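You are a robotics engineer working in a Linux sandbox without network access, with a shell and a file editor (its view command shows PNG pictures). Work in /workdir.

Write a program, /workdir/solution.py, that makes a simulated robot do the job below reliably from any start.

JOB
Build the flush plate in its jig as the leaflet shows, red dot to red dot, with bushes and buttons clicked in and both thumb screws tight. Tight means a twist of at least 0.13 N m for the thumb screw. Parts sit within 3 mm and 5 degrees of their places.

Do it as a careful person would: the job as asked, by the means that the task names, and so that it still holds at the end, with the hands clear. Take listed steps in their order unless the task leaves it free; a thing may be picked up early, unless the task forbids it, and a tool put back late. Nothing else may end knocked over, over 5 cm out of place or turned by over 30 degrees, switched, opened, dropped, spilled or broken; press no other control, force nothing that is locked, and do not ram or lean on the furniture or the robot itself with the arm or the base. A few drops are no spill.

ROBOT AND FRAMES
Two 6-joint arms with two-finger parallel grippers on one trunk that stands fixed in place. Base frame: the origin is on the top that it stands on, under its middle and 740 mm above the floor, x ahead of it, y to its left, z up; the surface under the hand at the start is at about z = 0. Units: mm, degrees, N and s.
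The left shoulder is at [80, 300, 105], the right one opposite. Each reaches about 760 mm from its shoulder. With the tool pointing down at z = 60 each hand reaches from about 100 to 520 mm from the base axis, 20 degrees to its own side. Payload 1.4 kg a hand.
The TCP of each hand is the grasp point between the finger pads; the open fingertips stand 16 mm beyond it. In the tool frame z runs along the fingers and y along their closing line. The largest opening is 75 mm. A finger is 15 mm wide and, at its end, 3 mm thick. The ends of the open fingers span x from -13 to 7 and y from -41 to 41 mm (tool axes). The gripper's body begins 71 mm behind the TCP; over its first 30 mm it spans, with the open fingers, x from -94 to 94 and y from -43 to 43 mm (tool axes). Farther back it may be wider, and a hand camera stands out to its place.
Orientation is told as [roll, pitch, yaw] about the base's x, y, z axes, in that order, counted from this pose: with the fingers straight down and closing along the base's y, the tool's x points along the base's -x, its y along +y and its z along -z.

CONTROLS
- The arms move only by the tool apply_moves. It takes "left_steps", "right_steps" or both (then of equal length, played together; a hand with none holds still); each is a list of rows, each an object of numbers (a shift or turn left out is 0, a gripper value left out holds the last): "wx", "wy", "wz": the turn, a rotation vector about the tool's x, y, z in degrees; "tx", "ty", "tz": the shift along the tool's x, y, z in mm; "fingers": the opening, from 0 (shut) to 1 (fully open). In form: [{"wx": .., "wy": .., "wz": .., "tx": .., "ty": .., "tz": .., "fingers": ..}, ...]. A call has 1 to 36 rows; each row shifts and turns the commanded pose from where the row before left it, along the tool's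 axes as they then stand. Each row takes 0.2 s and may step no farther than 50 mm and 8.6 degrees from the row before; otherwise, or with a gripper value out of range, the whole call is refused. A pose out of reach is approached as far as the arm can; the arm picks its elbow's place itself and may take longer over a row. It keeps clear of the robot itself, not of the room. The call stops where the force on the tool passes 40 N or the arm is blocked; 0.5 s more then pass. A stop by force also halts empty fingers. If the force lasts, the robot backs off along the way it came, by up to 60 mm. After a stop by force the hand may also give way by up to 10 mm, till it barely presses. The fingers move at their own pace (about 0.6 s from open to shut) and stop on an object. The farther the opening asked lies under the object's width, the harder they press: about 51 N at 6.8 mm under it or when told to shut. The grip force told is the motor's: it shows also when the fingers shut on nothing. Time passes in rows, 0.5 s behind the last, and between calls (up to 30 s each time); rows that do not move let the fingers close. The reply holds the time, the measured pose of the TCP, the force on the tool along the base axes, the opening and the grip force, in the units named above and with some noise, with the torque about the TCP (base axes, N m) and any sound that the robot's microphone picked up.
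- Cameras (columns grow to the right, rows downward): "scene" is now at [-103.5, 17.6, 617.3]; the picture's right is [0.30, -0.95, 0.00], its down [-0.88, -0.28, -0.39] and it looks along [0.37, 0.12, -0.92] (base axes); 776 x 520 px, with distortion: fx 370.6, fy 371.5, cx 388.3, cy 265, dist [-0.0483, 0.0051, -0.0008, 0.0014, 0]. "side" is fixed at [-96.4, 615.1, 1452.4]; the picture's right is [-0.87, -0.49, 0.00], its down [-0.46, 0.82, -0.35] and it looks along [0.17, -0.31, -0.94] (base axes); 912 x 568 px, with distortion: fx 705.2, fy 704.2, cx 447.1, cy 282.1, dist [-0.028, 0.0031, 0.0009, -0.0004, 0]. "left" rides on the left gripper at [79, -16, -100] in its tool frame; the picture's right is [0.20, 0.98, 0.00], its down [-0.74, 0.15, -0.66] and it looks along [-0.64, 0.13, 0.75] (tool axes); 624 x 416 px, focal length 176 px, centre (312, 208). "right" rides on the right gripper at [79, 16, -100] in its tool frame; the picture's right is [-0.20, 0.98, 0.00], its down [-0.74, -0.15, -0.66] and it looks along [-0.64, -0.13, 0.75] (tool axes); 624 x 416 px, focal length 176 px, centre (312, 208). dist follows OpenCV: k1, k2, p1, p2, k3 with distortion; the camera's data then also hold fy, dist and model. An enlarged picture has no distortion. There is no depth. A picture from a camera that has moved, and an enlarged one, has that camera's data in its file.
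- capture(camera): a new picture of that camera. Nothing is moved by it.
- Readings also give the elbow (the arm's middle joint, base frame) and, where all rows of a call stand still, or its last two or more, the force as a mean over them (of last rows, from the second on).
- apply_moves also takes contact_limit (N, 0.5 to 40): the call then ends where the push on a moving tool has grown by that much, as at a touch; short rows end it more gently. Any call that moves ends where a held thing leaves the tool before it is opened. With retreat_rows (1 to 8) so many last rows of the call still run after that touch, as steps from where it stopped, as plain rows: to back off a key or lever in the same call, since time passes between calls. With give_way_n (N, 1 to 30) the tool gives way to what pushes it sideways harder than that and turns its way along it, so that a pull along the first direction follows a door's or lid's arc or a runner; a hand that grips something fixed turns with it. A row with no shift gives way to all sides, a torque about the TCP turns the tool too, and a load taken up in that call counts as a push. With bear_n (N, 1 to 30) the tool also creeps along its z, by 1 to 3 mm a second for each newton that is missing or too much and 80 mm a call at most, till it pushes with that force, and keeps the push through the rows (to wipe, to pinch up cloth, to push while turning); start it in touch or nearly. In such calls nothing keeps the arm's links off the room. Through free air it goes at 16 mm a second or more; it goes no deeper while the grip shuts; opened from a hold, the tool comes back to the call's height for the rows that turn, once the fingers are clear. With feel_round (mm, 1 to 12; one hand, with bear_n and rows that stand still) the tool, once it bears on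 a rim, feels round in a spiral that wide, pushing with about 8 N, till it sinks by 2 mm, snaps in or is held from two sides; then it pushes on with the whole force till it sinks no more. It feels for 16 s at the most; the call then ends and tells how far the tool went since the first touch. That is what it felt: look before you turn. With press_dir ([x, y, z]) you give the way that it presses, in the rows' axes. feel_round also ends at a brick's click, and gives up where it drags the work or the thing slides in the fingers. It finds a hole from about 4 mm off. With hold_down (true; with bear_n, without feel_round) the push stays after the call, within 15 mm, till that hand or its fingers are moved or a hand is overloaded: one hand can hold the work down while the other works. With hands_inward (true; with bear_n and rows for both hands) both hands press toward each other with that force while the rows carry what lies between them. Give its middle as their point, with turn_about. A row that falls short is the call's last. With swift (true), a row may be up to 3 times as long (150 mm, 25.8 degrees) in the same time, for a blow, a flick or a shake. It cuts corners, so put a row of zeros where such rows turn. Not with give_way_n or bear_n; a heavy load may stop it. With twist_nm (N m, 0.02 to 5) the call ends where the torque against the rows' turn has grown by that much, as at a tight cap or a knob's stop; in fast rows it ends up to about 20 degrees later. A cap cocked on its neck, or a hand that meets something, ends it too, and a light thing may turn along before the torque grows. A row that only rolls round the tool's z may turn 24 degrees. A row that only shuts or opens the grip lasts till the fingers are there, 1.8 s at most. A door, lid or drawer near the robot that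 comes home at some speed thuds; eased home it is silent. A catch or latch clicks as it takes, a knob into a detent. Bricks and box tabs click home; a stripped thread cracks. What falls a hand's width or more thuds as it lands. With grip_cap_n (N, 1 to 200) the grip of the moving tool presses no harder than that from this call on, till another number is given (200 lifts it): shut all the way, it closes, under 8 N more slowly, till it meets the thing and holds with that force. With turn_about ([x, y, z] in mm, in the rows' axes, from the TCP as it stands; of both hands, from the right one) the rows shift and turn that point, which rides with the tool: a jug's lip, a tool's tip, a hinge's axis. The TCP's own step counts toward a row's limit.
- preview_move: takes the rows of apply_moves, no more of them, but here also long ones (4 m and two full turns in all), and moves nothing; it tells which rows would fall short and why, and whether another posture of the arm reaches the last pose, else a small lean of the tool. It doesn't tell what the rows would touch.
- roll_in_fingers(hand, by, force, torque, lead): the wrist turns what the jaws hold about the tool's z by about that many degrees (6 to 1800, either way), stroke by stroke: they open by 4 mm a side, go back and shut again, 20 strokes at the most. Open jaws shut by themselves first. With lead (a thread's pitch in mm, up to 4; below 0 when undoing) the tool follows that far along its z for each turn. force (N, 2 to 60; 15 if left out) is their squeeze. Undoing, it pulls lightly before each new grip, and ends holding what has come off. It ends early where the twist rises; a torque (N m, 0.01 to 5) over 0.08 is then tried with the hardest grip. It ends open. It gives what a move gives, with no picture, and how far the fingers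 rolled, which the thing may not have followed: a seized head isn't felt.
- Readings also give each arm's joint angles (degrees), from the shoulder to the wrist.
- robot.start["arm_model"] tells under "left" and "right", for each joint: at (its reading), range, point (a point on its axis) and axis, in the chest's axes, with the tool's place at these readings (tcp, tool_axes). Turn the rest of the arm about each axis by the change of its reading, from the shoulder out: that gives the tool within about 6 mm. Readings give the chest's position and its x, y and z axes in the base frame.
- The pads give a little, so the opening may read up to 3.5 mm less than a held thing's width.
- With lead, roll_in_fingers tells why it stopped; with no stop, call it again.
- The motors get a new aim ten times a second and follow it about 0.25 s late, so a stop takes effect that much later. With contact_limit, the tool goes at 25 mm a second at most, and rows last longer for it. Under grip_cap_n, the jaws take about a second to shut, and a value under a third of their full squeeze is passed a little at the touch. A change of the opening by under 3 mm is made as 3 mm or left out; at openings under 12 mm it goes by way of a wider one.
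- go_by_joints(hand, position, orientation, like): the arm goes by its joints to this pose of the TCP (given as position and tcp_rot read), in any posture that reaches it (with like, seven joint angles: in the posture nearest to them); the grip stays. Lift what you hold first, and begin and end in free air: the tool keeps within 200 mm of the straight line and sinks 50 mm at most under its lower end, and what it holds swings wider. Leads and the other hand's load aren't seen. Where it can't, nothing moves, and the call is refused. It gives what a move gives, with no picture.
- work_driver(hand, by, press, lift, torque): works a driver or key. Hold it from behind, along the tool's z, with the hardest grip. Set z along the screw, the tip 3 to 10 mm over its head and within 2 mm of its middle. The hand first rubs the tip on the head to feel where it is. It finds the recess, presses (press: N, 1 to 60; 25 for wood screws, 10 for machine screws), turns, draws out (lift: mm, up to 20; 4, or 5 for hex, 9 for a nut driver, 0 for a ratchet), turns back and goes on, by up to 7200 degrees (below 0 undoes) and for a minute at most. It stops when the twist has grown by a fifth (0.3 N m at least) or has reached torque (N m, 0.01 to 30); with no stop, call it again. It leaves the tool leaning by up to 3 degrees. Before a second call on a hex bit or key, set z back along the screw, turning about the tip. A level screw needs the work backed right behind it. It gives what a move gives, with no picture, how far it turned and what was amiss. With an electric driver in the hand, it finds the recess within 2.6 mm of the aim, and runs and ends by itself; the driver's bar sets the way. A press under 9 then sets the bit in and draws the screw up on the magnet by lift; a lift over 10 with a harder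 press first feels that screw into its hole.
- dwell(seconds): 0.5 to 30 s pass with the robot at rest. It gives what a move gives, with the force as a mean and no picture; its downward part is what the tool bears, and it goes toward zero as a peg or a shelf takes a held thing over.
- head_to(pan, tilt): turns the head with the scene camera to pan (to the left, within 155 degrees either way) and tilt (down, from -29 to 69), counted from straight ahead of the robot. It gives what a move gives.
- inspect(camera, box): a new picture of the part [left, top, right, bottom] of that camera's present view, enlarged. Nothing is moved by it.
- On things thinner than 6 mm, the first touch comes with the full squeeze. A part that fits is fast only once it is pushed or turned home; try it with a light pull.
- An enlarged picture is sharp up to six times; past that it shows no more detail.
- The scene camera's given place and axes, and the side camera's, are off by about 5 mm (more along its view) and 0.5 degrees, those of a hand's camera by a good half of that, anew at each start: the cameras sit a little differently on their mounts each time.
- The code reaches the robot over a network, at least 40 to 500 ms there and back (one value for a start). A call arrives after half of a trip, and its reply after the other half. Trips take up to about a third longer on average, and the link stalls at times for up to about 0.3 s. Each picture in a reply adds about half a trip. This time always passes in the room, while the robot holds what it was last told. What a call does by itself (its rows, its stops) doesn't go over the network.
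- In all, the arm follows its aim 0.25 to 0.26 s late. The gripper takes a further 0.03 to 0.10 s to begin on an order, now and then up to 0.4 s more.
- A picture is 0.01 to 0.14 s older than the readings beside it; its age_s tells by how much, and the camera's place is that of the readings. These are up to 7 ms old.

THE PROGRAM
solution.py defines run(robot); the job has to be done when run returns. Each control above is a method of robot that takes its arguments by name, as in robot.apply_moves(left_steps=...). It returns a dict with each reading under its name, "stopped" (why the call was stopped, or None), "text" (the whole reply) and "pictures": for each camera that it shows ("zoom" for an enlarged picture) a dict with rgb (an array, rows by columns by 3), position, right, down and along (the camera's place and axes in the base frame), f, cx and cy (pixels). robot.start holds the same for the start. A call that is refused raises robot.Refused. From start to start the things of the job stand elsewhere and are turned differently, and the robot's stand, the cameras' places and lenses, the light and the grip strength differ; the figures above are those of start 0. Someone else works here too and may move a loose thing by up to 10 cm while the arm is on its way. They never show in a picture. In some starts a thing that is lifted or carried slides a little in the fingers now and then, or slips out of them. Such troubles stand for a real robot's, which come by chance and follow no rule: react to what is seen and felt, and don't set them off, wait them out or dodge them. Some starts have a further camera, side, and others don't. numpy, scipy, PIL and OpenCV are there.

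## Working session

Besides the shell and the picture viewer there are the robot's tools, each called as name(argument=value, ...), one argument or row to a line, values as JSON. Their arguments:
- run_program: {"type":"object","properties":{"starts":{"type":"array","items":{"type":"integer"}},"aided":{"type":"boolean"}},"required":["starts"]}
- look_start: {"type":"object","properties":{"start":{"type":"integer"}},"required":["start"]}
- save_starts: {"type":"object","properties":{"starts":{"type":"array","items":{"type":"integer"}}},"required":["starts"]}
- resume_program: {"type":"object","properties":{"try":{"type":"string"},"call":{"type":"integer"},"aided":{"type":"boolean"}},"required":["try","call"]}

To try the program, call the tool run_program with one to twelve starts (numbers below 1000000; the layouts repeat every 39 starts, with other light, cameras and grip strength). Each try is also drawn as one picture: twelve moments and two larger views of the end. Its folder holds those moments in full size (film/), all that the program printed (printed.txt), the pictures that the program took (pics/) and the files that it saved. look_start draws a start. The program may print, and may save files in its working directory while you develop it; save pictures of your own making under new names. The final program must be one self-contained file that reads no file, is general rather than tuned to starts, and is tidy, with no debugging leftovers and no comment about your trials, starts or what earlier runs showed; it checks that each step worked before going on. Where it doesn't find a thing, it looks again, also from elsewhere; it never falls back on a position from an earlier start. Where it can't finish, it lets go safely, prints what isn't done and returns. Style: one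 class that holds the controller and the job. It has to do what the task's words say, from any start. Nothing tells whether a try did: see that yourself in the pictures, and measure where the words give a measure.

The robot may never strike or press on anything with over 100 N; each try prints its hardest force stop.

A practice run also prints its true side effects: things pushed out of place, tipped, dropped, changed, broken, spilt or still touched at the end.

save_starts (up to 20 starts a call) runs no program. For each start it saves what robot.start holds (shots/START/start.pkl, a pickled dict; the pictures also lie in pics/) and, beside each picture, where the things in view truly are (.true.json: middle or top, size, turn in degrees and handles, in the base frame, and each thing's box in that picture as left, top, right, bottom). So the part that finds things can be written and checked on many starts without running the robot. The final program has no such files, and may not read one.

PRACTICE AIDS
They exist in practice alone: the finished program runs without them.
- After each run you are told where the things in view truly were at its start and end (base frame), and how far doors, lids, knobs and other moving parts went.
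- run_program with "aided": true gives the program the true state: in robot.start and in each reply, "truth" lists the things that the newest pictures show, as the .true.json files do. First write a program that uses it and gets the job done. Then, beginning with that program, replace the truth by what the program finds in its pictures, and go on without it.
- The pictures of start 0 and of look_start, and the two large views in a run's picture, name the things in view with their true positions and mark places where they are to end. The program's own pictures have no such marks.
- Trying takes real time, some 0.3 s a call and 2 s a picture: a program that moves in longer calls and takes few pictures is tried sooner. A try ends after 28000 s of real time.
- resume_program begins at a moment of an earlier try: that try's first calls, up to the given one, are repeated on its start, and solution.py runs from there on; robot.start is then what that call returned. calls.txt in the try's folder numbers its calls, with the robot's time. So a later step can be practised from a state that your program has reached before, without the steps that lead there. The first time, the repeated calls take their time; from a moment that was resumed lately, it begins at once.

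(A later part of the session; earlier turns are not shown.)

View /workdir/v/m0.png

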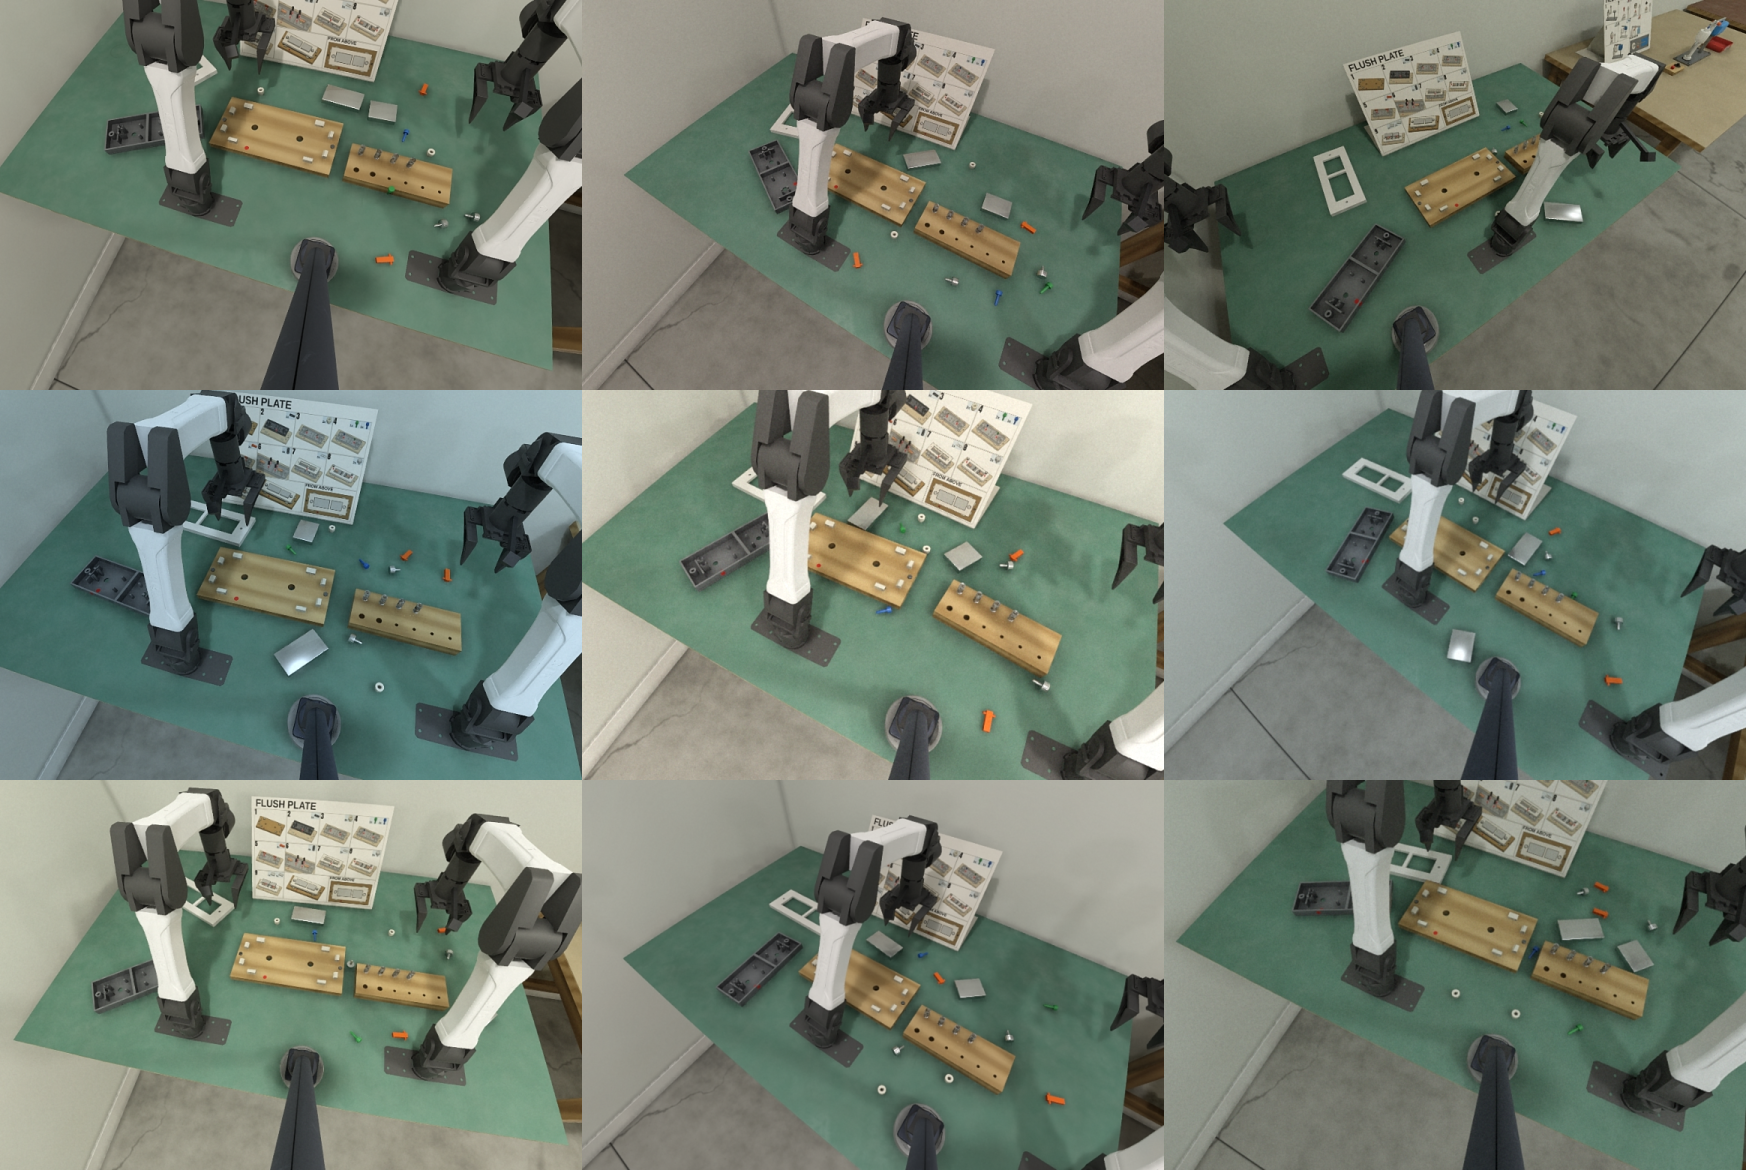

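```bash
cd /workdir; cat > solution.py <<'E'
import numpy as np, cv2
def run(robot):
    def sv(n,r):
        cv2.imwrite(n+'.png', r['pictures']['zoom']['rgb'][:,:,::-1])
    print(robot.start['text'])
    sv('all',robot.inspect(camera='scene',box=[320,10,540,180]))
    for i,(x,y) in enumerate([(330,30),(420,35),(330,90),(420,95)]):
        sv(f'z{i}',robot.inspect(camera='scene',box=[x,y,x+115,y+77]))
    sv('jig',robot.inspect(camera='scene',box=[300,190,470,300]))
    sv('rack',robot.inspect(camera='scene',box=[460,225,610,325]))
E
python3 - <<'E'
import json,glob,pickle
import numpy as np
for i in range(40):
    T={}
    for f in glob.glob(f'/workdir/shots/{i}/pics/*.true.json'):
        for t in json.load(open(f))['things']:
            T[(t['name'],tuple(t['centre']))]=t
    d=pickle.load(open(f'/workdir/shots/{i}/start.pkl','rb'))
    print(i,len(T),list(d['pictures']),d['left_position'],d['right_position'],d['head pan, tilt'])
    for k in sorted(T):
        t=T[k]
        if t['name']=='spring': continue
        print('    ',t['name'][:12],[int(x) for x in t['centre']],int(t['yaw']),t['tilt'],end=';')
    print('   springs',[k[1] for k in sorted(T) if k[0]=='spring'][:1])
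E
```

```text
0 16 ['scene', 'right', 'left', 'side'] [396.2, 296.3, 116.9] [398.1, -296.6, 121.7] [17.4, 67.3]
     back frame [219, 504, 16] 118 0;     blue push ro [393, -145, 5] 85 81;     face plate [494, 569, 7] 56 0;     green push r [213, -129, 21] 71 4;     guide bush [356, -215, 9] 65 0;     guide bush [422, 271, 9] -48 0;     large button [467, 41, 8] -93 0;     rocker [54, -149, 5] -70 0;     rocker [574, -177, 5] 170 0;     small button [450, -74, 8] 94 0;     thumb screw [169, -257, 11] 120 90;     thumb screw [211, -327, 11] 93 90;   springs [(289.0, -160.0, 45.0)]
1 16 ['scene', 'right', 'left', 'side'] [396.7, 296.9, 116.9] [396.7, -296.7, 122.3] [30.0, 57.3]
     back frame [183, 529, 16] 61 0;     blue push ro [161, -158, 5] 95 81;     face plate [462, 659, 7] -168 0;     green push r [239, -254, 5] 65 81;     guide bush [181, 124, 9] -134 0;     guide bush [513, 22, 9] 112 0;     large button [457, 170, 8] -48 0;     rocker [76, 174, 5] -139 0;     rocker [385, -182, 5] 75 0;     small button [405, -85, 8] 93 0;     thumb screw [143, -47, 11] 102 90;     thumb screw [275, -237, 11] 3 90;   springs [(289.0, -60.0, 45.0)]
2 16 ['scene', 'right', 'left', 'side'] [397.7, 296.7, 125.7] [86.5, -640.9, 126.4] [-33.5, 55.7]
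     back frame [197, 56, 16] -61 0;     blue push ro [423, -614, 5] -12 81;     face plate [540, 4, 7] -4 0;     green push r [407, -695, 5] 98 81;     guide bush [405, -785, 9] -113 0;     large button [39, -510, 8] 50 0;     parts board [265, -640, 20] -90 0;     rocker [170, -606, 5] 22 0;     rocker [173, -773, 5] 22 0;     small button [523, -704, 8] 173 0;     thumb screw [310, -796, 11] 6 90;     thumb screw [350, -497, 11] -29 90;   springs [(289.0, -660.0, 45.0)]
3 16 ['scene', 'right', 'left', 'side'] [396.1, 296.4, 116.8] [396.7, -296.3, 122.1] [14.4, 57.3]
     back frame [195, 539, 16] -97 0;     blue push ro [426, -50, 5] -49 81;     face plate [471, 423, 7] 84 0;     green push r [421, 149, 5] 149 81;     guide bush [102, -119, 9] -66 0;     guide bush [524, 54, 9] 144 0;     large button [139, 56, 8] -41 0;     rocker [443, -273, 5] 178 0;     rocker [485, -165, 5] 147 0;     small button [496, 125, 8] -5 0;     thumb screw [196, -58, 11] -105 90;     thumb screw [420, -133, 11] -73 90;   springs [(294.0, -183.0, 45.0)]
4 16 ['scene', 'right', 'left', 'side'] [396.0, 297.0, 116.6] [397.5, -296.8, 121.8] [26.7, 59.3]
     back frame [184, 561, 16] -24 0;     blue push ro [195, 150, 5] 38 81;     face plate [412, 595, 7] 84 0;     green push r [439, 214, 5] -57 81;     guide bush [392, 127, 9] -135 0;     guide bush [486, 178, 9] -97 0;     large button [437, 313, 8] -9 0;     rocker [72, -125, 5] 6 0;     rocker [483, -82, 5] 152 0;     small button [413, 38, 8] -31 0;     thumb screw [182, -198, 11] 173 90;     thumb screw [434, -63, 11] 114 90;   springs [(285.0, -105.0, 45.0)]
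5 16 ['scene', 'right', 'left', 'side'] [397.4, 296.6, 116.3] [396.2, -296.6, 121.6] [36.4, 63.4]
     back frame [104, 550, 16] 18 0;     blue push ro [322, 52, 5] 46 81;     face plate [344, 708, 7] -86 0;     green push r [305, -59, 5] -102 81;     guide bush [378, 310, 9] -77 0;     guide bush [421, 396, 9] -9 0;     large button [372, 126, 8] -2 0;     rocker [163, -231, 5] 120 0;     rocker [491, 82, 5] -31 0;     small button [21, 115, 8] -155 0;     thumb screw [305, -189, 11] -160 90;     thumb screw [390, 60, 11] 40 90;   springs [(255.0, 94.0, 45.0)]
6 16 ['scene', 'right', 'left', 'side'] [397.6, 296.1, 116.8] [396.4, -296.5, 122.5] [9.8, 60.5]
     back frame [160, 498, 16] 126 0;     blue push ro [411, 18, 5] 102 81;     face plate [503, 452, 7] -115 0;     green push r [105, -124, 5] -40 81;     guide bush [444, 148, 9] -119 0;     guide bush [461, -223, 9] -84 0;     large button [488, 49, 8] -92 0;     rocker [127, -240, 5] -83 0;     rocker [511, -401, 5] -71 0;     small button [231, -460, 8] 44 0;     thumb screw [319, -100, 15] -81 180;     thumb screw [404, -399, 11] 164 90;   springs [(289.0, -260.0, 45.0)]
7 16 ['scene', 'right', 'left', 'side'] [396.3, 296.7, 117.8] [396.9, -296.9, 122.1] [34.2, 54.1]
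     back frame [119, 602, 16] 3 0;     blue push ro [441, 220, 5] -115 81;     face plate [383, 668, 7] -92 0;     green push r [472, -160, 5] 9 81;     guide bush [28, 107, 9] 166 0;     guide bush [135, -7, 9] -6 0;     large button [403, 343, 8] -101 0;     rocker [228, -229, 5] 109 0;     rocker [386, 140, 5] -119 0;     small button [397, 50, 8] -50 0;     thumb screw [132, 125, 11] -24 90;     thumb screw [317, -89, 11] 29 90;   springs [(239.0, -10.0, 45.0)]
8 16 ['scene', 'right', 'left', 'side'] [394.5, 296.5, 117.6] [397.1, -296.7, 122.3] [24.6, 66.4]
     back frame [233, 521, 16] -65 0;     blue push ro [283, 0, 5] -144 81;     face plate [421, 444, 7] -84 0;     green push r [138, -144, 5] 53 81;     guide bush [105, 128, 9] -87 0;     guide bush [116, -13, 9] 63 0;     large button [394, -88, 8] 118 0;     rocker [475, -126, 5] -91 0;     rocker [564, -110, 5] -102 0;     small button [376, -231, 8] 44 0;     thumb screw [486, -255, 11] 36 90;     thumb screw [515, -63, 11] 132 90;   springs [(289.0, -160.0, 45.0)]
9 16 ['scene', 'right', 'left', 'side'] [398.7, 296.5, 110.2] [398.2, -296.0, 123.8] [21.3, 68.4]
     back frame [73, 512, 16] -2 0;     blue push ro [236, -225, 21] 146 6;     face plate [320, 548, 7] 86 0;     green push r [39, -77, 5] 166 81;     guide bush [-10, 137, 9] 87 0;     guide bush [54, 176, 9] -26 0;     large button [378, -21, 8] -126 0;     rocker [7, -190, 5] 98 0;     rocker [338, -179, 5] 176 0;     small button [421, -279, 8] 77 0;     thumb screw [250, -261, 11] 143 90;     thumb screw [254, -340, 11] -103 90;   springs [(201.0, -64.0, 45.0)]
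10 16 ['scene', 'right', 'left', 'side'] [396.5, 296.9, 119.1] [392.8, -296.9, 124.8] [23.6, 57.7]
     back frame [183, 501, 16] 42 0;     blue push ro [541, -83, 6] -178 80;     face plate [439, 566, 7] -112 0;     green push r [389, 169, 5] 134 81;     guide bush [74, 31, 9] -47 0;     guide bush [171, 238, 9] -11 0;     large button [485, 189, 8] 173 0;     rocker [390, 33, 5] -86 0;     rocker [394, -38, 5] 61 0;     small button [347, -241, 8] 157 0;     thumb screw [442, 15, 11] 93 90;     thumb screw [471, -92, 11] 138 90;   springs [(310.0, -61.0, 45.0)]
11 16 ['scene', 'right', 'left', 'side'] [397.1, 296.7, 115.0] [398.7, -296.5, 121.3] [23.3, 66.2]
     back frame [196, 522, 16] -126 0;     blue push ro [621, -81, 5] -25 81;     face plate [484, 537, 7] -178 0;     green push r [443, 18, 5] 97 81;     guide bush [67, 83, 9] 14 0;     guide bush [189, -303, 9] 38 0;     large button [400, -90, 8] 92 0;     rocker [355, -294, 5] -3 0;     rocker [501, -62, 5] 156 0;     small button [432, 254, 8] -134 0;     thumb screw [332, -59, 11] -178 90;     thumb screw [364, -216, 11] -59 90;   springs [(272.0, -43.0, 45.0)]
12 16 ['scene', 'right', 'left', 'side'] [393.9, 296.7, 118.7] [398.9, -296.8, 121.6] [17.7, 55.9]
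     back frame [142, 510, 16] -9 0;     blue push ro [328, -300, 5] 35 81;     face plate [425, 549, 7] -55 0;     green push r [88, -148, 6] -18 80;     guide bush [455, -6, 9] 157 0;     guide bush [463, 214, 9] 23 0;     large button [412, -95, 8] 38 0;     rocker [134, 4, 5] 142 0;     rocker [538, -170, 5] 80 0;     small button [484, -317, 8] -154 0;     thumb screw [145, -104, 11] 124 90;     thumb screw [395, -217, 11] 38 90;   springs [(289.0, -160.0, 45.0)]
13 16 ['scene', 'right', 'left', 'side'] [397.6, 297.0, 118.2] [395.0, -296.7, 123.0] [38.6, 62.3]
     back frame [145, 570, 16] -151 0;     blue push ro [104, 67, 5] 99 81;     face plate [475, 688, 7] -150 0;     green push r [131, -30, 5] 166 81;     guide bush [171, -52, 9] 171 0;     guide bush [558, -33, 9] 97 0;     large button [440, -14, 8] 133 0;     rocker [37, -109, 5] -111 0;     rocker [414, 116, 5] 151 0;     small button [473, 284, 8] -40 0;     thumb screw [191, 62, 11] 179 90;     thumb screw [390, 170, 11] 104 90;   springs [(289.0, -60.0, 45.0)]
14 16 ['scene', 'right', 'left', 'side'] [396.1, 296.6, 110.9] [397.8, -296.7, 133.2] [25.0, 64.2]
     back frame [107, 611, 16] 145 0;     blue push ro [180, 106, 5] -160 81;     face plate [387, 608, 7] -84 0;     green push r [351, -213, 5] 168 81;     guide bush [160, 186, 9] -87 0;     guide bush [413, 250, 9] -145 0;     large button [492, -115, 8] 35 0;     rocker [167, -203, 5] -88 0;     rocker [416, -211, 5] 15 0;     small button [416, 51, 8] -166 0;     thumb screw [197, 190, 11] -87 90;     thumb screw [400, 151, 11] 106 90;   springs [(289.0, -60.0, 45.0)]
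15 16 ['scene', 'right', 'left', 'side'] [396.0, 296.2, 116.7] [396.9, -297.0, 121.9] [11.0, 58.7]
     back frame [198, 574, 16] -109 0;     blue push ro [142, -66, 5] -158 81;     face plate [451, 494, 7] 168 0;     green push r [405, -179, 5] -135 81;     guide bush [263, -388, 9] 159 0;     guide bush [435, 166, 9] -164 0;     large button [414, -97, 8] -17 0;     rocker [134, -145, 5] 66 0;     rocker [459, -15, 5] 138 0;     small button [409, 75, 8] 91 0;     thumb screw [167, 39, 11] -60 90;     thumb screw [269, -295, 11] -28 90;   springs [(289.0, -160.0, 45.0)]
16 16 ['scene', 'right', 'left', 'side'] [397.5, 296.6, 110.3] [397.5, -297.1, 130.2] [24.7, 59.9]
     back frame [159, 690, 16] -117 0;     blue push ro [623, -20, 6] -99 80;     face plate [393, 603, 7] 98 0;     green push r [436, -233, 5] -140 81;     guide bush [126, -222, 9] 115 0;     guide bush [161, 52, 9] -19 0;     large button [463, 332, 8] 106 0;     rocker [82, -121, 5] 135 0;     rocker [538, 14, 5] 26 0;     small button [393, -96, 8] -96 0;     thumb screw [379, 7, 11] 77 90;     thumb screw [505, 46, 11] -126 90;   springs [(304.0, -65.0, 45.0)]
17 16 ['scene', 'right', 'left', 'side'] [397.6, 296.4, 122.5] [396.0, -296.6, 122.2] [7.0, 52.4]
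     back frame [185, 399, 16] 84 0;     blue push ro [383, -161, 5] -17 81;     face plate [446, 546, 7] -88 0;     green push r [323, -112, 5] 76 81;     guide bush [177, -26, 9] -149 0;     guide bush [451, -204, 9] 179 0;     large button [408, -413, 8] 159 0;     rocker [438, -275, 5] -86 0;     rocker [502, -321, 5] 154 0;     small button [359, -242, 8] 6 0;     thumb screw [406, -107, 11] 153 90;     thumb screw [506, -213, 11] -166 90;   springs [(233.0, -304.0, 45.0)]
18 16 ['scene', 'right', 'left', 'side'] [396.3, 296.7, 117.2] [396.4, -296.6, 122.3] [17.8, 58.7]
     back frame [104, 581, 16] -103 0;     blue push ro [178, 86, 5] -147 81;     face plate [387, 562, 7] 120 0;     green push r [443, -247, 5] -66 81;     guide bush [360, -10, 9] -119 0;     guide bush [476, 79, 9] 106 0;     large button [482, 277, 8] -130 0;     rocker [86, 128, 5] 69 0;     rocker [379, 55, 5] 22 0;     small button [444, -181, 8] 13 0;     thumb screw [388, 102, 11] -81 90;     thumb screw [400, -108, 11] 72 90;   springs [(289.0, -60.0, 45.0)]
19 16 ['scene', 'right', 'left', 'side'] [396.9, 296.8, 117.6] [396.3, -297.1, 122.5] [26.9, 57.8]
     back frame [149, 584, 16] 44 0;     blue push ro [350, -120, 5] 110 81;     face plate [472, 712, 7] -108 0;     green push r [380, 56, 5] 130 81;     guide bush [137, 278, 9] -60 0;     guide bush [170, 238, 9] 34 0;     large button [485, 244, 8] 102 0;     rocker [165, -164, 5] 142 0;     rocker [270, -228, 5] -20 0;     small button [474, 57, 8] 159 0;     thumb screw [197, -81, 11] -13 90;     thumb screw [261, 100, 11] -125 90;   springs [(289.0, -60.0, 45.0)]
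20 16 ['scene', 'right', 'left', 'side'] [392.3, 296.7, 117.4] [396.3, -297.0, 121.8] [12.8, 63.2]
     back frame [244, 593, 16] -75 0;     blue push ro [367, -322, 5] -108 81;     face plate [508, 540, 7] -30 0;     green push r [180, -178, 5] 31 81;     guide bush [145, 45, 9] 111 0;     guide bush [539, -78, 9] 178 0;     large button [466, 144, 8] -64 0;     rocker [392, -241, 5] 65 0;     rocker [457, 7, 5] 76 0;     small button [457, -141, 8] 153 0;     thumb screw [445, -241, 11] 64 90;     thumb screw [457, -301, 11] 147 90;   springs [(295.0, -90.0, 45.0)]
21 16 ['scene', 'right', 'left', 'side'] [396.5, 296.8, 116.9] [396.4, -296.5, 122.0] [30.9, 62.8]
     back frame [161, 555, 16] 36 0;     blue push ro [476, 171, 5] -151 81;     face plate [455, 654, 7] -108 0;     green push r [480, -129, 5] -30 81;     guide bush [459, 327, 9] -44 0;     guide bush [474, 287, 9] 165 0;     large button [414, -9, 8] 93 0;     rocker [508, -23, 5] 130 0;     rocker [603, -114, 5] -127 0;     small button [109, 118, 8] -164 0;     thumb screw [195, -104, 11] 123 90;     thumb screw [358, -192, 11] -47 90;   springs [(289.0, -60.0, 45.0)]
22 16 ['scene', 'right', 'left', 'side'] [398.5, 296.2, 113.8] [397.2, -296.3, 123.4] [21.2, 59.0]
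     back frame [425, 435, 16] 2 0;     blue push ro [36, -131, 5] 76 81;     face plate [714, 393, 7] -117 0;     green push r [101, 52, 5] -165 81;     guide bush [246, 247, 9] -140 0;     guide bush [282, -32, 9] 30 0;     large button [586, 119, 8] 36 0;     rocker [169, 150, 5] -11 0;     rocker [432, -49, 5] 83 0;     small button [162, -159, 8] 151 0;     thumb screw [263, 102, 15] 105 180;     thumb screw [288, 24, 11] 52 90;   springs [(162.0, -35.0, 45.0)]
23 16 ['scene', 'right', 'left', 'side'] [395.9, 297.0, 115.0] [398.8, -296.7, 121.4] [8.1, 64.2]
     back frame [223, 544, 16] 62 0;     blue push ro [331, -64, 5] 22 81;     face plate [458, 388, 7] 99 0;     green push r [391, -256, 5] -37 81;     guide bush [89, -132, 9] 84 0;     guide bush [313, -297, 9] 151 0;     large button [459, 87, 8] -109 0;     rocker [497, -40, 5] -77 0;     rocker [567, -230, 5] 38 0;     small button [410, -130, 8] 66 0;     thumb screw [252, -298, 11] -17 90;     thumb screw [271, -339, 11] -13 90;   springs [(261.0, -29.0, 45.0)]
24 16 ['scene', 'right', 'left', 'side'] [398.6, 296.4, 112.9] [397.9, -296.6, 121.6] [26.4, 59.8]
     back frame [135, 639, 16] -124 0;     blue push ro [136, 281, 5] -6 81;     face plate [410, 721, 7] 88 0;     green push r [132, 112, 5] -102 81;     guide bush [116, -97, 9] 149 0;     guide bush [467, 34, 9] -53 0;     large button [468, 313, 8] -50 0;     rocker [58, 70, 5] 145 0;     rocker [170, 54, 5] 139 0;     small button [609, -5, 8] -123 0;     thumb screw [247, -240, 11] -124 90;     thumb screw [448, -209, 11] -23 90;   springs [(327.0, 29.0, 45.0)]
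25 16 ['scene', 'right', 'left', 'side'] [398.8, 296.7, 123.9] [189.1, -628.4, 121.8] [-26.2, 58.9]
     back frame [147, 33, 16] -100 0;     blue push ro [75, -545, 5] -145 81;     face plate [531, 151, 7] -150 0;     green push r [406, -692, 5] 11 81;     guide bush [246, -722, 9] 89 0;     guide bush [469, -251, 9] 71 0;     large button [473, -363, 8] 35 0;     rocker [457, -735, 5] -136 0;     rocker [484, -523, 5] -40 0;     small button [382, -530, 8] 95 0;     thumb screw [175, -341, 15] 173 180;     thumb screw [365, -428, 11] 127 90;   springs [(275.0, -449.0, 45.0)]
26 16 ['scene', 'right', 'left', 'side'] [397.1, 296.5, 125.5] [188.4, -627.6, 122.3] [-32.6, 60.2]
     back frame [163, -16, 16] -96 0;     blue push ro [50, -478, 5] 18 81;     face plate [430, -13, 7] -77 0;     green push r [122, -491, 5] -72 81;     guide bush [473, -527, 9] 118 0;     guide bush [593, -742, 9] 60 0;     large button [438, -244, 8] -157 0;     rocker [79, -725, 5] 41 0;     rocker [367, -631, 5] -63 0;     small button [476, -659, 8] 46 0;     thumb screw [141, -402, 11] 170 90;     thumb screw [337, -514, 11] -124 90;   springs [(289.0, -660.0, 45.0)]
27 16 ['scene', 'right', 'left', 'side'] [398.3, 296.4, 117.4] [188.5, -628.1, 121.9] [-15.0, 50.0]
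     back frame [238, 106, 16] -71 0;     blue push ro [463, -182, 5] 96 81;     face plate [443, 69, 7] 103 0;     green push r [463, -475, 5] -110 81;     guide bush [57, -489, 9] 69 0;     guide bush [477, -605, 9] 125 0;     large button [458, -379, 8] -136 0;     rocker [125, -567, 5] -90 0;     rocker [193, -711, 5] -85 0;     small button [409, -538, 8] -179 0;     thumb screw [240, -601, 27] -82 0;     thumb screw [502, -559, 11] -10 90;   springs [(289.0, -560.0, 45.0)]
28 16 ['scene', 'right', 'left', 'side'] [397.0, 296.7, 117.2] [396.7, -296.9, 122.2] [14.7, 63.7]
     back frame [228, 613, 16] -95 0;     blue push ro [441, 144, 5] -159 81;     face plate [380, 616, 7] 90 0;     green push r [491, 66, 5] -150 81;     guide bush [103, -91, 9] -171 0;     guide bush [410, -54, 9] -59 0;     large button [458, 378, 8] -159 0;     rocker [70, 83, 5] -162 0;     rocker [378, 32, 5] -141 0;     small button [555, -145, 8] -23 0;     thumb screw [158, -94, 11] -71 90;     thumb screw [496, -19, 11] -127 90;   springs [(289.0, -60.0, 45.0)]
29 16 ['scene', 'right', 'left', 'side'] [397.9, 296.6, 117.5] [396.8, -297.2, 121.9] [25.6, 62.9]
     back frame [149, 573, 16] 28 0;     blue push ro [150, -158, 5] -56 81;     face plate [516, 639, 7] -154 0;     green push r [235, 44, 22] -106 0;     guide bush [64, 74, 9] -33 0;     guide bush [578, -12, 9] 178 0;     large button [493, 225, 8] -103 0;     rocker [96, -32, 5] 61 0;     rocker [413, 202, 5] -62 0;     small button [470, 77, 8] 30 0;     thumb screw [226, 103, 11] -165 90;     thumb screw [377, -163, 11] -48 90;   springs [(286.0, 45.0, 45.0)]
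30 16 ['scene', 'right', 'left', 'side'] [397.6, 296.5, 108.7] [396.5, -296.9, 122.1] [21.7, 62.3]
     back frame [86, 579, 16] 67 0;     blue push ro [374, 232, 5] -137 81;     face plate [416, 665, 7] -85 0;     green push r [129, -172, 5] 163 81;     guide bush [248, -166, 9] 155 0;     guide bush [457, 47, 9] -108 0;     large button [432, 369, 8] -103 0;     rocker [361, 46, 5] -92 0;     rocker [540, -70, 5] 172 0;     small button [392, -49, 8] -52 0;     thumb screw [230, -110, 11] -86 90;     thumb screw [424, 131, 11] 125 90;   springs [(237.0, 9.0, 45.0)]
31 16 ['scene', 'right', 'left', 'side'] [395.3, 297.1, 117.0] [396.4, -296.7, 122.1] [21.8, 56.3]
     back frame [129, 590, 16] -109 0;     blue push ro [140, 99, 5] -12 81;     face plate [373, 680, 7] 59 0;     green push r [332, -227, 5] -19 81;     guide bush [127, 266, 9] 66 0;     guide bush [479, -27, 9] -13 0;     large button [423, 118, 8] -98 0;     rocker [254, -226, 5] 51 0;     rocker [541, -204, 5] -98 0;     small button [468, 290, 8] -33 0;     thumb screw [233, -165, 11] 116 90;     thumb screw [322, -271, 11] 89 90;   springs [(314.0, -52.0, 45.0)]
32 16 ['scene', 'right', 'left', 'side'] [396.4, 296.5, 118.5] [393.0, -297.0, 124.0] [31.2, 64.1]
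     back frame [135, 585, 16] -161 0;     blue push ro [354, -127, 5] 155 81;     face plate [462, 460, 7] 90 0;     green push r [601, -3, 5] 126 81;     guide bush [159, -150, 9] -36 0;     guide bush [393, -41, 9] -178 0;     large button [472, 30, 8] -104 0;     rocker [89, -116, 5] -139 0;     rocker [480, 181, 5] -138 0;     small button [373, 45, 8] 89 0;     thumb screw [163, 62, 11] 41 90;     thumb screw [244, 59, 27] 136 0;   springs [(289.0, -60.0, 45.0)]
33 16 ['scene', 'right', 'left', 'side'] [396.6, 296.8, 117.3] [398.7, -296.9, 122.2] [20.5, 59.0]
     back frame [110, 565, 16] 107 0;     blue push ro [158, 172, 5] 83 81;     face plate [411, 648, 7] 68 0;     green push r [209, 207, 15] 162 36;     guide bush [109, 47, 9] 145 0;     guide bush [395, -86, 9] -18 0;     large button [457, 229, 8] -134 0;     rocker [412, 46, 5] 14 0;     rocker [502, 41, 5] 80 0;     small button [407, -174, 8] 79 0;     thumb screw [318, -194, 11] -125 90;     thumb screw [531, -8, 11] 153 90;   springs [(289.0, -60.0, 45.0)]
34 16 ['scene', 'right', 'left', 'side'] [398.0, 296.6, 116.2] [397.1, -296.5, 121.9] [23.3, 63.8]
     back frame [205, 522, 16] 72 0;     blue push ro [391, -120, 5] 170 81;     face plate [547, 571, 7] -66 0;     green push r [108, -190, 5] 12 81;     guide bush [454, -3, 9] -62 0;     guide bush [459, -109, 9] -81 0;     large button [460, 313, 8] 91 0;     rocker [417, -195, 5] -124 0;     rocker [551, -246, 5] 168 0;     small button [477, 155, 8] 107 0;     thumb screw [172, 42, 11] 82 90;     thumb screw [327, -309, 11] -71 90;   springs [(301.0, -46.0, 45.0)]
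35 16 ['scene', 'right', 'left', 'side'] [396.5, 296.6, 117.1] [396.6, -296.8, 122.4] [26.4, 58.3]
     back frame [136, 559, 16] 28 0;     blue push ro [103, 169, 5] 146 81;     face plate [448, 477, 7] -142 0;     green push r [69, 120, 5] 112 81;     guide bush [113, 36, 9] 38 0;     guide bush [298, -108, 9] -82 0;     large button [416, 108, 8] 167 0;     rocker [369, -78, 5] 93 0;     rocker [457, -122, 5] 15 0;     small button [505, -258, 8] 92 0;     thumb screw [278, -50, 15] -78 180;     thumb screw [382, -20, 11] 84 90;   springs [(239.0, -210.0, 45.0)]
36 16 ['scene', 'right', 'left', 'side'] [398.3, 296.4, 110.1] [396.9, -297.2, 122.4] [26.2, 61.4]
     back frame [121, 532, 16] 22 0;     blue push ro [152, -269, 5] 107 81;     face plate [410, 339, 7] -89 0;     green push r [288, -303, 5] 134 81;     guide bush [117, -141, 9] -5 0;     guide bush [372, -156, 9] 167 0;     large button [62, 120, 8] -11 0;     rocker [123, -26, 5] 177 0;     rocker [446, -184, 5] -90 0;     small button [404, -5, 8] -82 0;     thumb screw [255, -231, 11] -176 90;     thumb screw [452, -124, 11] -22 90;   springs [(239.0, -110.0, 45.0)]
37 16 ['scene', 'right', 'left', 'side'] [396.1, 296.8, 116.5] [396.4, -296.8, 122.2] [40.2, 58.9]
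     back frame [57, 556, 16] 40 0;     blue push ro [407, 171, 5] -174 81;     face plate [427, 728, 7] 28 0;     green push r [297, 157, 5] -59 81;     guide bush [367, -27, 9] -125 0;     guide bush [449, 145, 9] -145 0;     large button [409, 273, 8] -107 0;     rocker [80, 47, 5] -77 0;     rocker [464, -6, 5] 36 0;     small button [321, 48, 8] -92 0;     thumb screw [279, -161, 11] -146 90;     thumb screw [354, -116, 11] 5 90;   springs [(215.0, 111.0, 45.0)]
38 16 ['scene', 'right', 'left', 'side'] [396.9, 297.0, 117.1] [397.2, -296.5, 121.8] [17.8, 61.0]
     back frame [168, 507, 16] -2 0;     blue push ro [145, -168, 5] 123 81;     face plate [426, 608, 7] -106 0;     green push r [136, 130, 5] -49 81;     guide bush [151, 5, 9] -175 0;     guide bush [363, -117, 9] -86 0;     large button [452, 43, 8] 121 0;     rocker [422, -159, 5] -126 0;     rocker [454, -66, 5] 80 0;     small button [455, -251, 8] -78 0;     thumb screw [185, -90, 11] -29 90;     thumb screw [243, -300, 15] 124 180;   springs [(302.0, -184.0, 45.0)]
39 16 ['scene', 'right', 'left', 'side'] [396.8, 296.0, 117.2] [398.3, -296.8, 122.0] [16.9, 68.7]
     back frame [219, 504, 16] 118 0;     blue push ro [393, -145, 5] 85 81;     face plate [494, 569, 7] 56 0;     green push r [213, -129, 21] 71 4;     guide bush [356, -215, 9] 65 0;     guide bush [422, 271, 9] -48 0;     large button [467, 41, 8] -93 0;     rocker [54, -149, 5] -70 0;     rocker [574, -177, 5] 170 0;     small button [450, -74, 8] 94 0;     thumb screw [169, -257, 11] 120 90;     thumb screw [211, -327, 11] 93 90;   springs [(289.0, -160.0, 45.0)]
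```

run_program(
  starts=[6],
  aided=true,
)

```text
start 6: the program ran to its end; ended at 1 s after 7 calls; force stops 0; side effects: none; picture: runs/004_start6/film.png
truly, at the start (base frame, mm): back frame middle [160.0, 498.0, 16.0], turned 126.0 degrees; face plate middle [503.0, 452.0, 7.0], turned -115.0 degrees; blue push rod middle [411.0, 18.0, 5.0], turned 102.0 degrees; rocker middle [127.0, -240.0, 5.0], turned -83.0 degrees; green push rod middle [105.0, -124.0, 5.0], turned -40.0 degrees; rocker middle [511.0, -401.0, 5.0], turned -71.0 degrees; spring middle [289.0, -140.0, 45.0], turned -90.0 degrees; spring middle [289.0, -180.0, 45.0], turned -90.0 degrees; spring middle [289.0, -220.0, 45.0], turned -90.0 degrees; spring middle [289.0, -260.0, 45.0], turned -90.0 degrees; guide bush middle [444.0, 148.0, 9.0], turned -119.0 degrees; thumb screw middle [404.0, -399.0, 11.0], turned 164.0 degrees; large button middle [488.0, 49.0, 8.0], turned -92.0 degrees; guide bush middle [461.0, -223.0, 9.0], turned -84.0 degrees; thumb screw middle [319.0, -100.0, 15.0], turned -81.0 degrees; small button middle [231.0, -460.0, 8.0], turned 44.0 degrees
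truly, at the end (base frame, mm): back frame middle [160.0, 498.0, 16.0], turned 126.0 degrees; face plate middle [503.0, 452.0, 7.0], turned -115.0 degrees; blue push rod middle [411.0, 18.0, 5.0], turned 102.0 degrees; rocker middle [127.0, -240.0, 5.0], turned -83.0 degrees; green push rod middle [105.0, -124.0, 5.0], turned -40.0 degrees; rocker middle [511.0, -401.0, 5.0], turned -71.0 degrees; spring middle [289.0, -140.0, 45.0], turned -90.0 degrees; spring middle [289.0, -180.0, 45.0], turned -90.0 degrees; spring middle [289.0, -220.0, 45.0], turned -90.0 degrees; spring middle [289.0, -260.0, 45.0], turned -90.0 degrees; guide bush middle [444.0, 148.0, 9.0], turned -119.0 degrees; thumb screw middle [404.0, -399.0, 11.0], turned 164.0 degrees; large button middle [488.0, 49.0, 8.0], turned -92.0 degrees; guide bush middle [461.0, -223.0, 9.0], turned -84.0 degrees; thumb screw middle [319.0, -100.0, 15.0], turned -81.0 degrees; small button middle [231.0, -460.0, 8.0], turned 44.0 degrees
clock: 0.0
left_position: [397.6, 296.1, 116.8]
left_tcp_rot: [-0.3, 0.7, 0.0]
left_force: [-0.6, -0.4, 0.2]
left_moment: [0.01, -0.01, 0.0]
left_grip_width: 75.0
left_grip_force: 0.1
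left_joint angles: [0.4, 25.2, 0.0, 75.6, 79.9, 89.7, 0.4]
left_elbow: [191.9, 299.0, 344.1]
right_position: [396.4, -296.5, 122.5]
right_tcp_rot: [0.3, 1.6, -0.1]
right_force: [-0.9, 0.6, 0.0]
right_moment: [0.03, 0.0, -0.01]
right_grip_width: 75.0
right_grip_force: 0.0
right_joint angles: [0.4, 25.9, 0.0, 73.6, 82.1, 89.6, 0.5]
right_elbow: [195.1, -299.0, 342.9]
chest position: [0.1, -0.1, 105.0]
chest axes: [[1.0, 0.0, 0.0], [0.0, 1.0, 0.0], [0.0, 0.0, 1.0]]
head pan, tilt: [9.8, 60.5]
```

```bash
cd /workdir; ls -R runs/004_start6; cat runs/004_start6/calls.txt; cd runs/004_start6; python3 - <<'E'
import cv2,glob,numpy as np
f=lambda n: cv2.resize(cv2.imread(glob.glob(f'**/{n}.png',recursive=True)[0]),(776,520))
cv2.imwrite('/workdir/v/a.png',np.vstack([np.hstack([f('z0'),f('z1')]),np.hstack([f('z2'),f('z3')])]))
cv2.imwrite('/workdir/v/b.png',np.vstack([np.hstack([f('jig'),f('rack')])]))
E
```

```text
runs/004_start6:
all.png
calls.txt
film
film.png
jig.png
pics
printed.txt
rack.png
solution.py
z0.png
z1.png
z2.png
z3.png

runs/004_start6/film:
00_0s.png
01_0s.png
02_0s.png
03_0s.png
04_0s.png
05_0s.png
06_1s.png
07_1s.png
08_1s.png
09_1s.png
10_1s.png
11_1s.png

runs/004_start6/pics:
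000_left.json
000_left.png
000_right.json
000_right.png
000_scene.json
000_scene.png
000_side.json
000_side.png
001_zoom.json
001_zoom.png
002_zoom.json
002_zoom.png
003_zoom.json
003_zoom.png
004_zoom.json
004_zoom.png
005_zoom.json
005_zoom.png
006_zoom.json
006_zoom.png
007_zoom.json
007_zoom.png
1 0.1 s inspect
2 0.3 s inspect
3 0.5 s inspect
4 0.7 s inspect
5 0.8 s inspect
6 1.0 s inspect
7 1.2 s inspect
```

View /workdir/v/a.png

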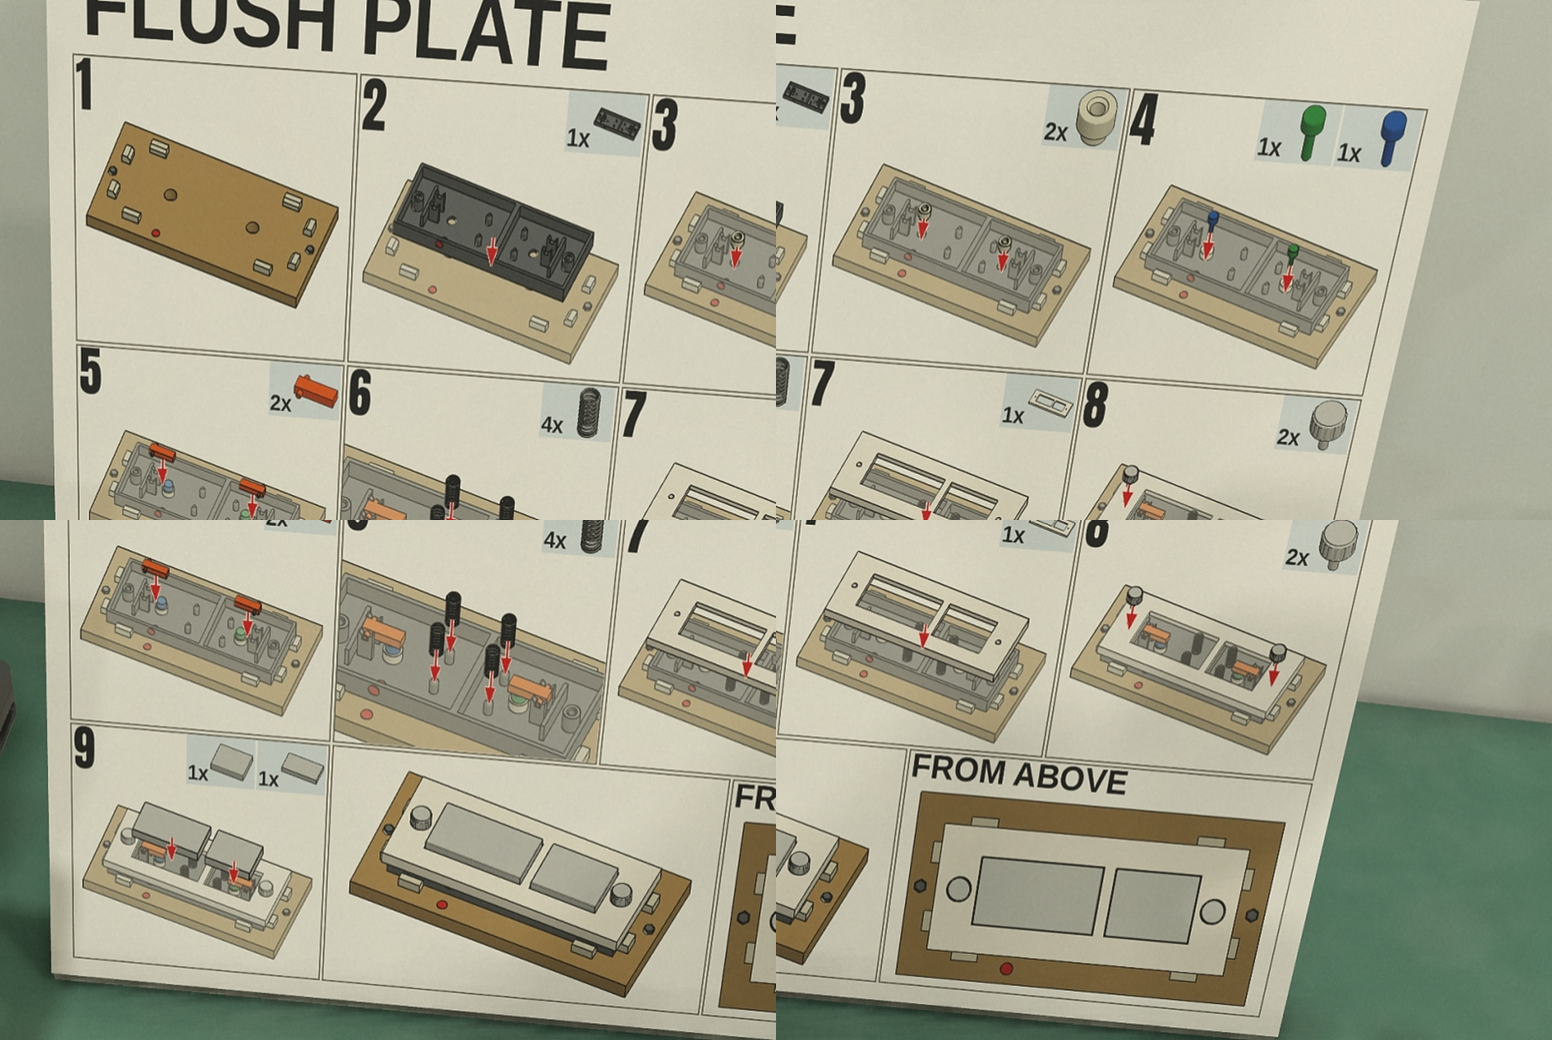

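View /workdir/v/b.png

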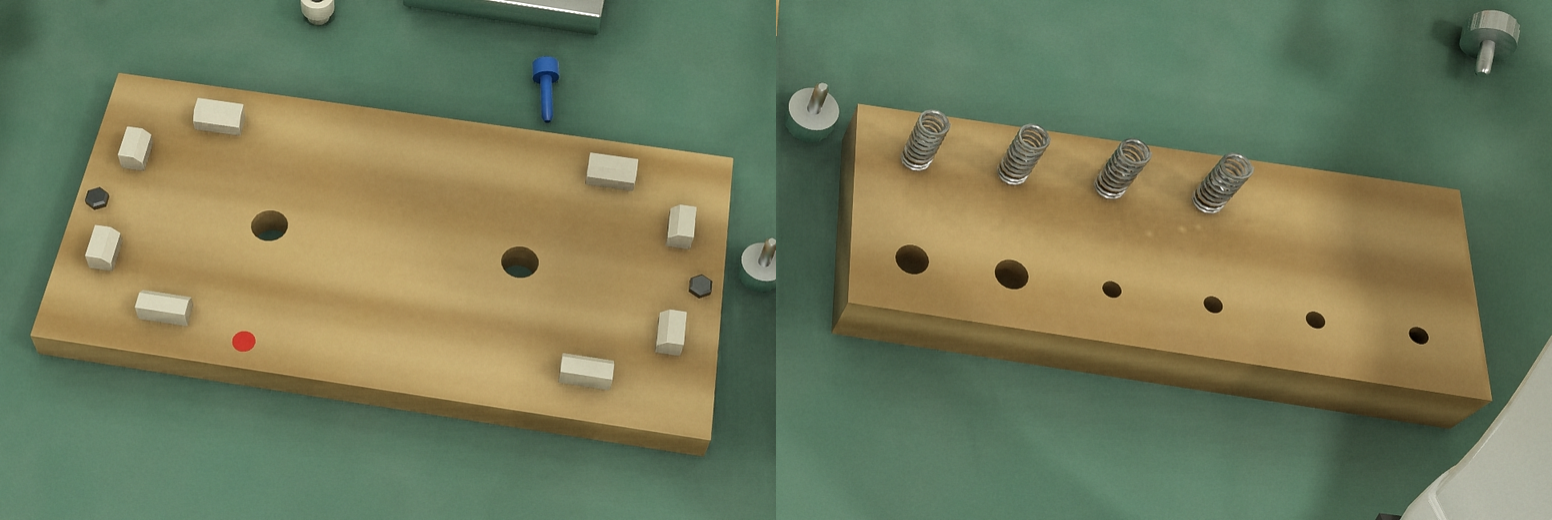

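```bash
cd /workdir; cat > solution.py <<'E'
import numpy as np, cv2, time, os, sys
def run(robot):
    print(os.getcwd(), os.listdir('.'), sys.version, os.cpu_count())
    print([a for a in dir(robot) if not a.startswith('_')])
    def sh(r):
        print(r['clock'], r['stopped'], r.get('left_position'), r.get('left_tcp_rot'), r.get('left_force'), r.get('left_joint angles'), r.get('left_grip_width'), list(r['pictures']))
    t=time.time()
    r=robot.apply_moves(left_steps=[{'tz':-20}]*5); print(r['text']); print(r.keys()); print(time.time()-t)
    print(r.get('truth'))
    for i in range(3):
        t=time.time(); r=robot.apply_moves(left_steps=[{'tz':0}]); sh(r); print(time.time()-t)
    for i in range(6):
        r=robot.apply_moves(left_steps=[{'ty':1}]); sh(r)
    for i in range(6):
        r=robot.apply_moves(left_steps=[{'tx':1}]); sh(r)
    for i in range(6):
        r=robot.apply_moves(left_steps=[{'tz':1}]); sh(r)
    r=robot.preview_move(left_steps=[{'tx':-400}]); print(r)
    r=robot.preview_move(left_steps=[{'tx':-10}]); print(r)
    t=time.time(); r=robot.go_by_joints(hand='left',position=[250,450,150],orientation=[0,0,30]); print(r['text']); print(time.time()-t)
    t=time.time(); r=robot.dwell(seconds=5); sh(r); print(time.time()-t)
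    t=time.time(); r=robot.capture(camera='left'); print(r.keys()); print(time.time()-t)
    t=time.time(); r=robot.inspect(camera='left',box=[200,50,400,200]); print(r.keys(), r['text']); print(time.time()-t)
    t=time.time(); r=robot.inspect(camera='left',box=[200,50,260,110]); print(r.keys(), r['text'], r['pictures']['zoom']['rgb'].shape); print(time.time()-t)
    t=time.time(); r=robot.inspect(camera='left',box=[0,0,624,416]); print(r.keys(), r['text'], r['pictures']['zoom']['rgb'].shape); print(time.time()-t)
E
```

```text
(no output)
```

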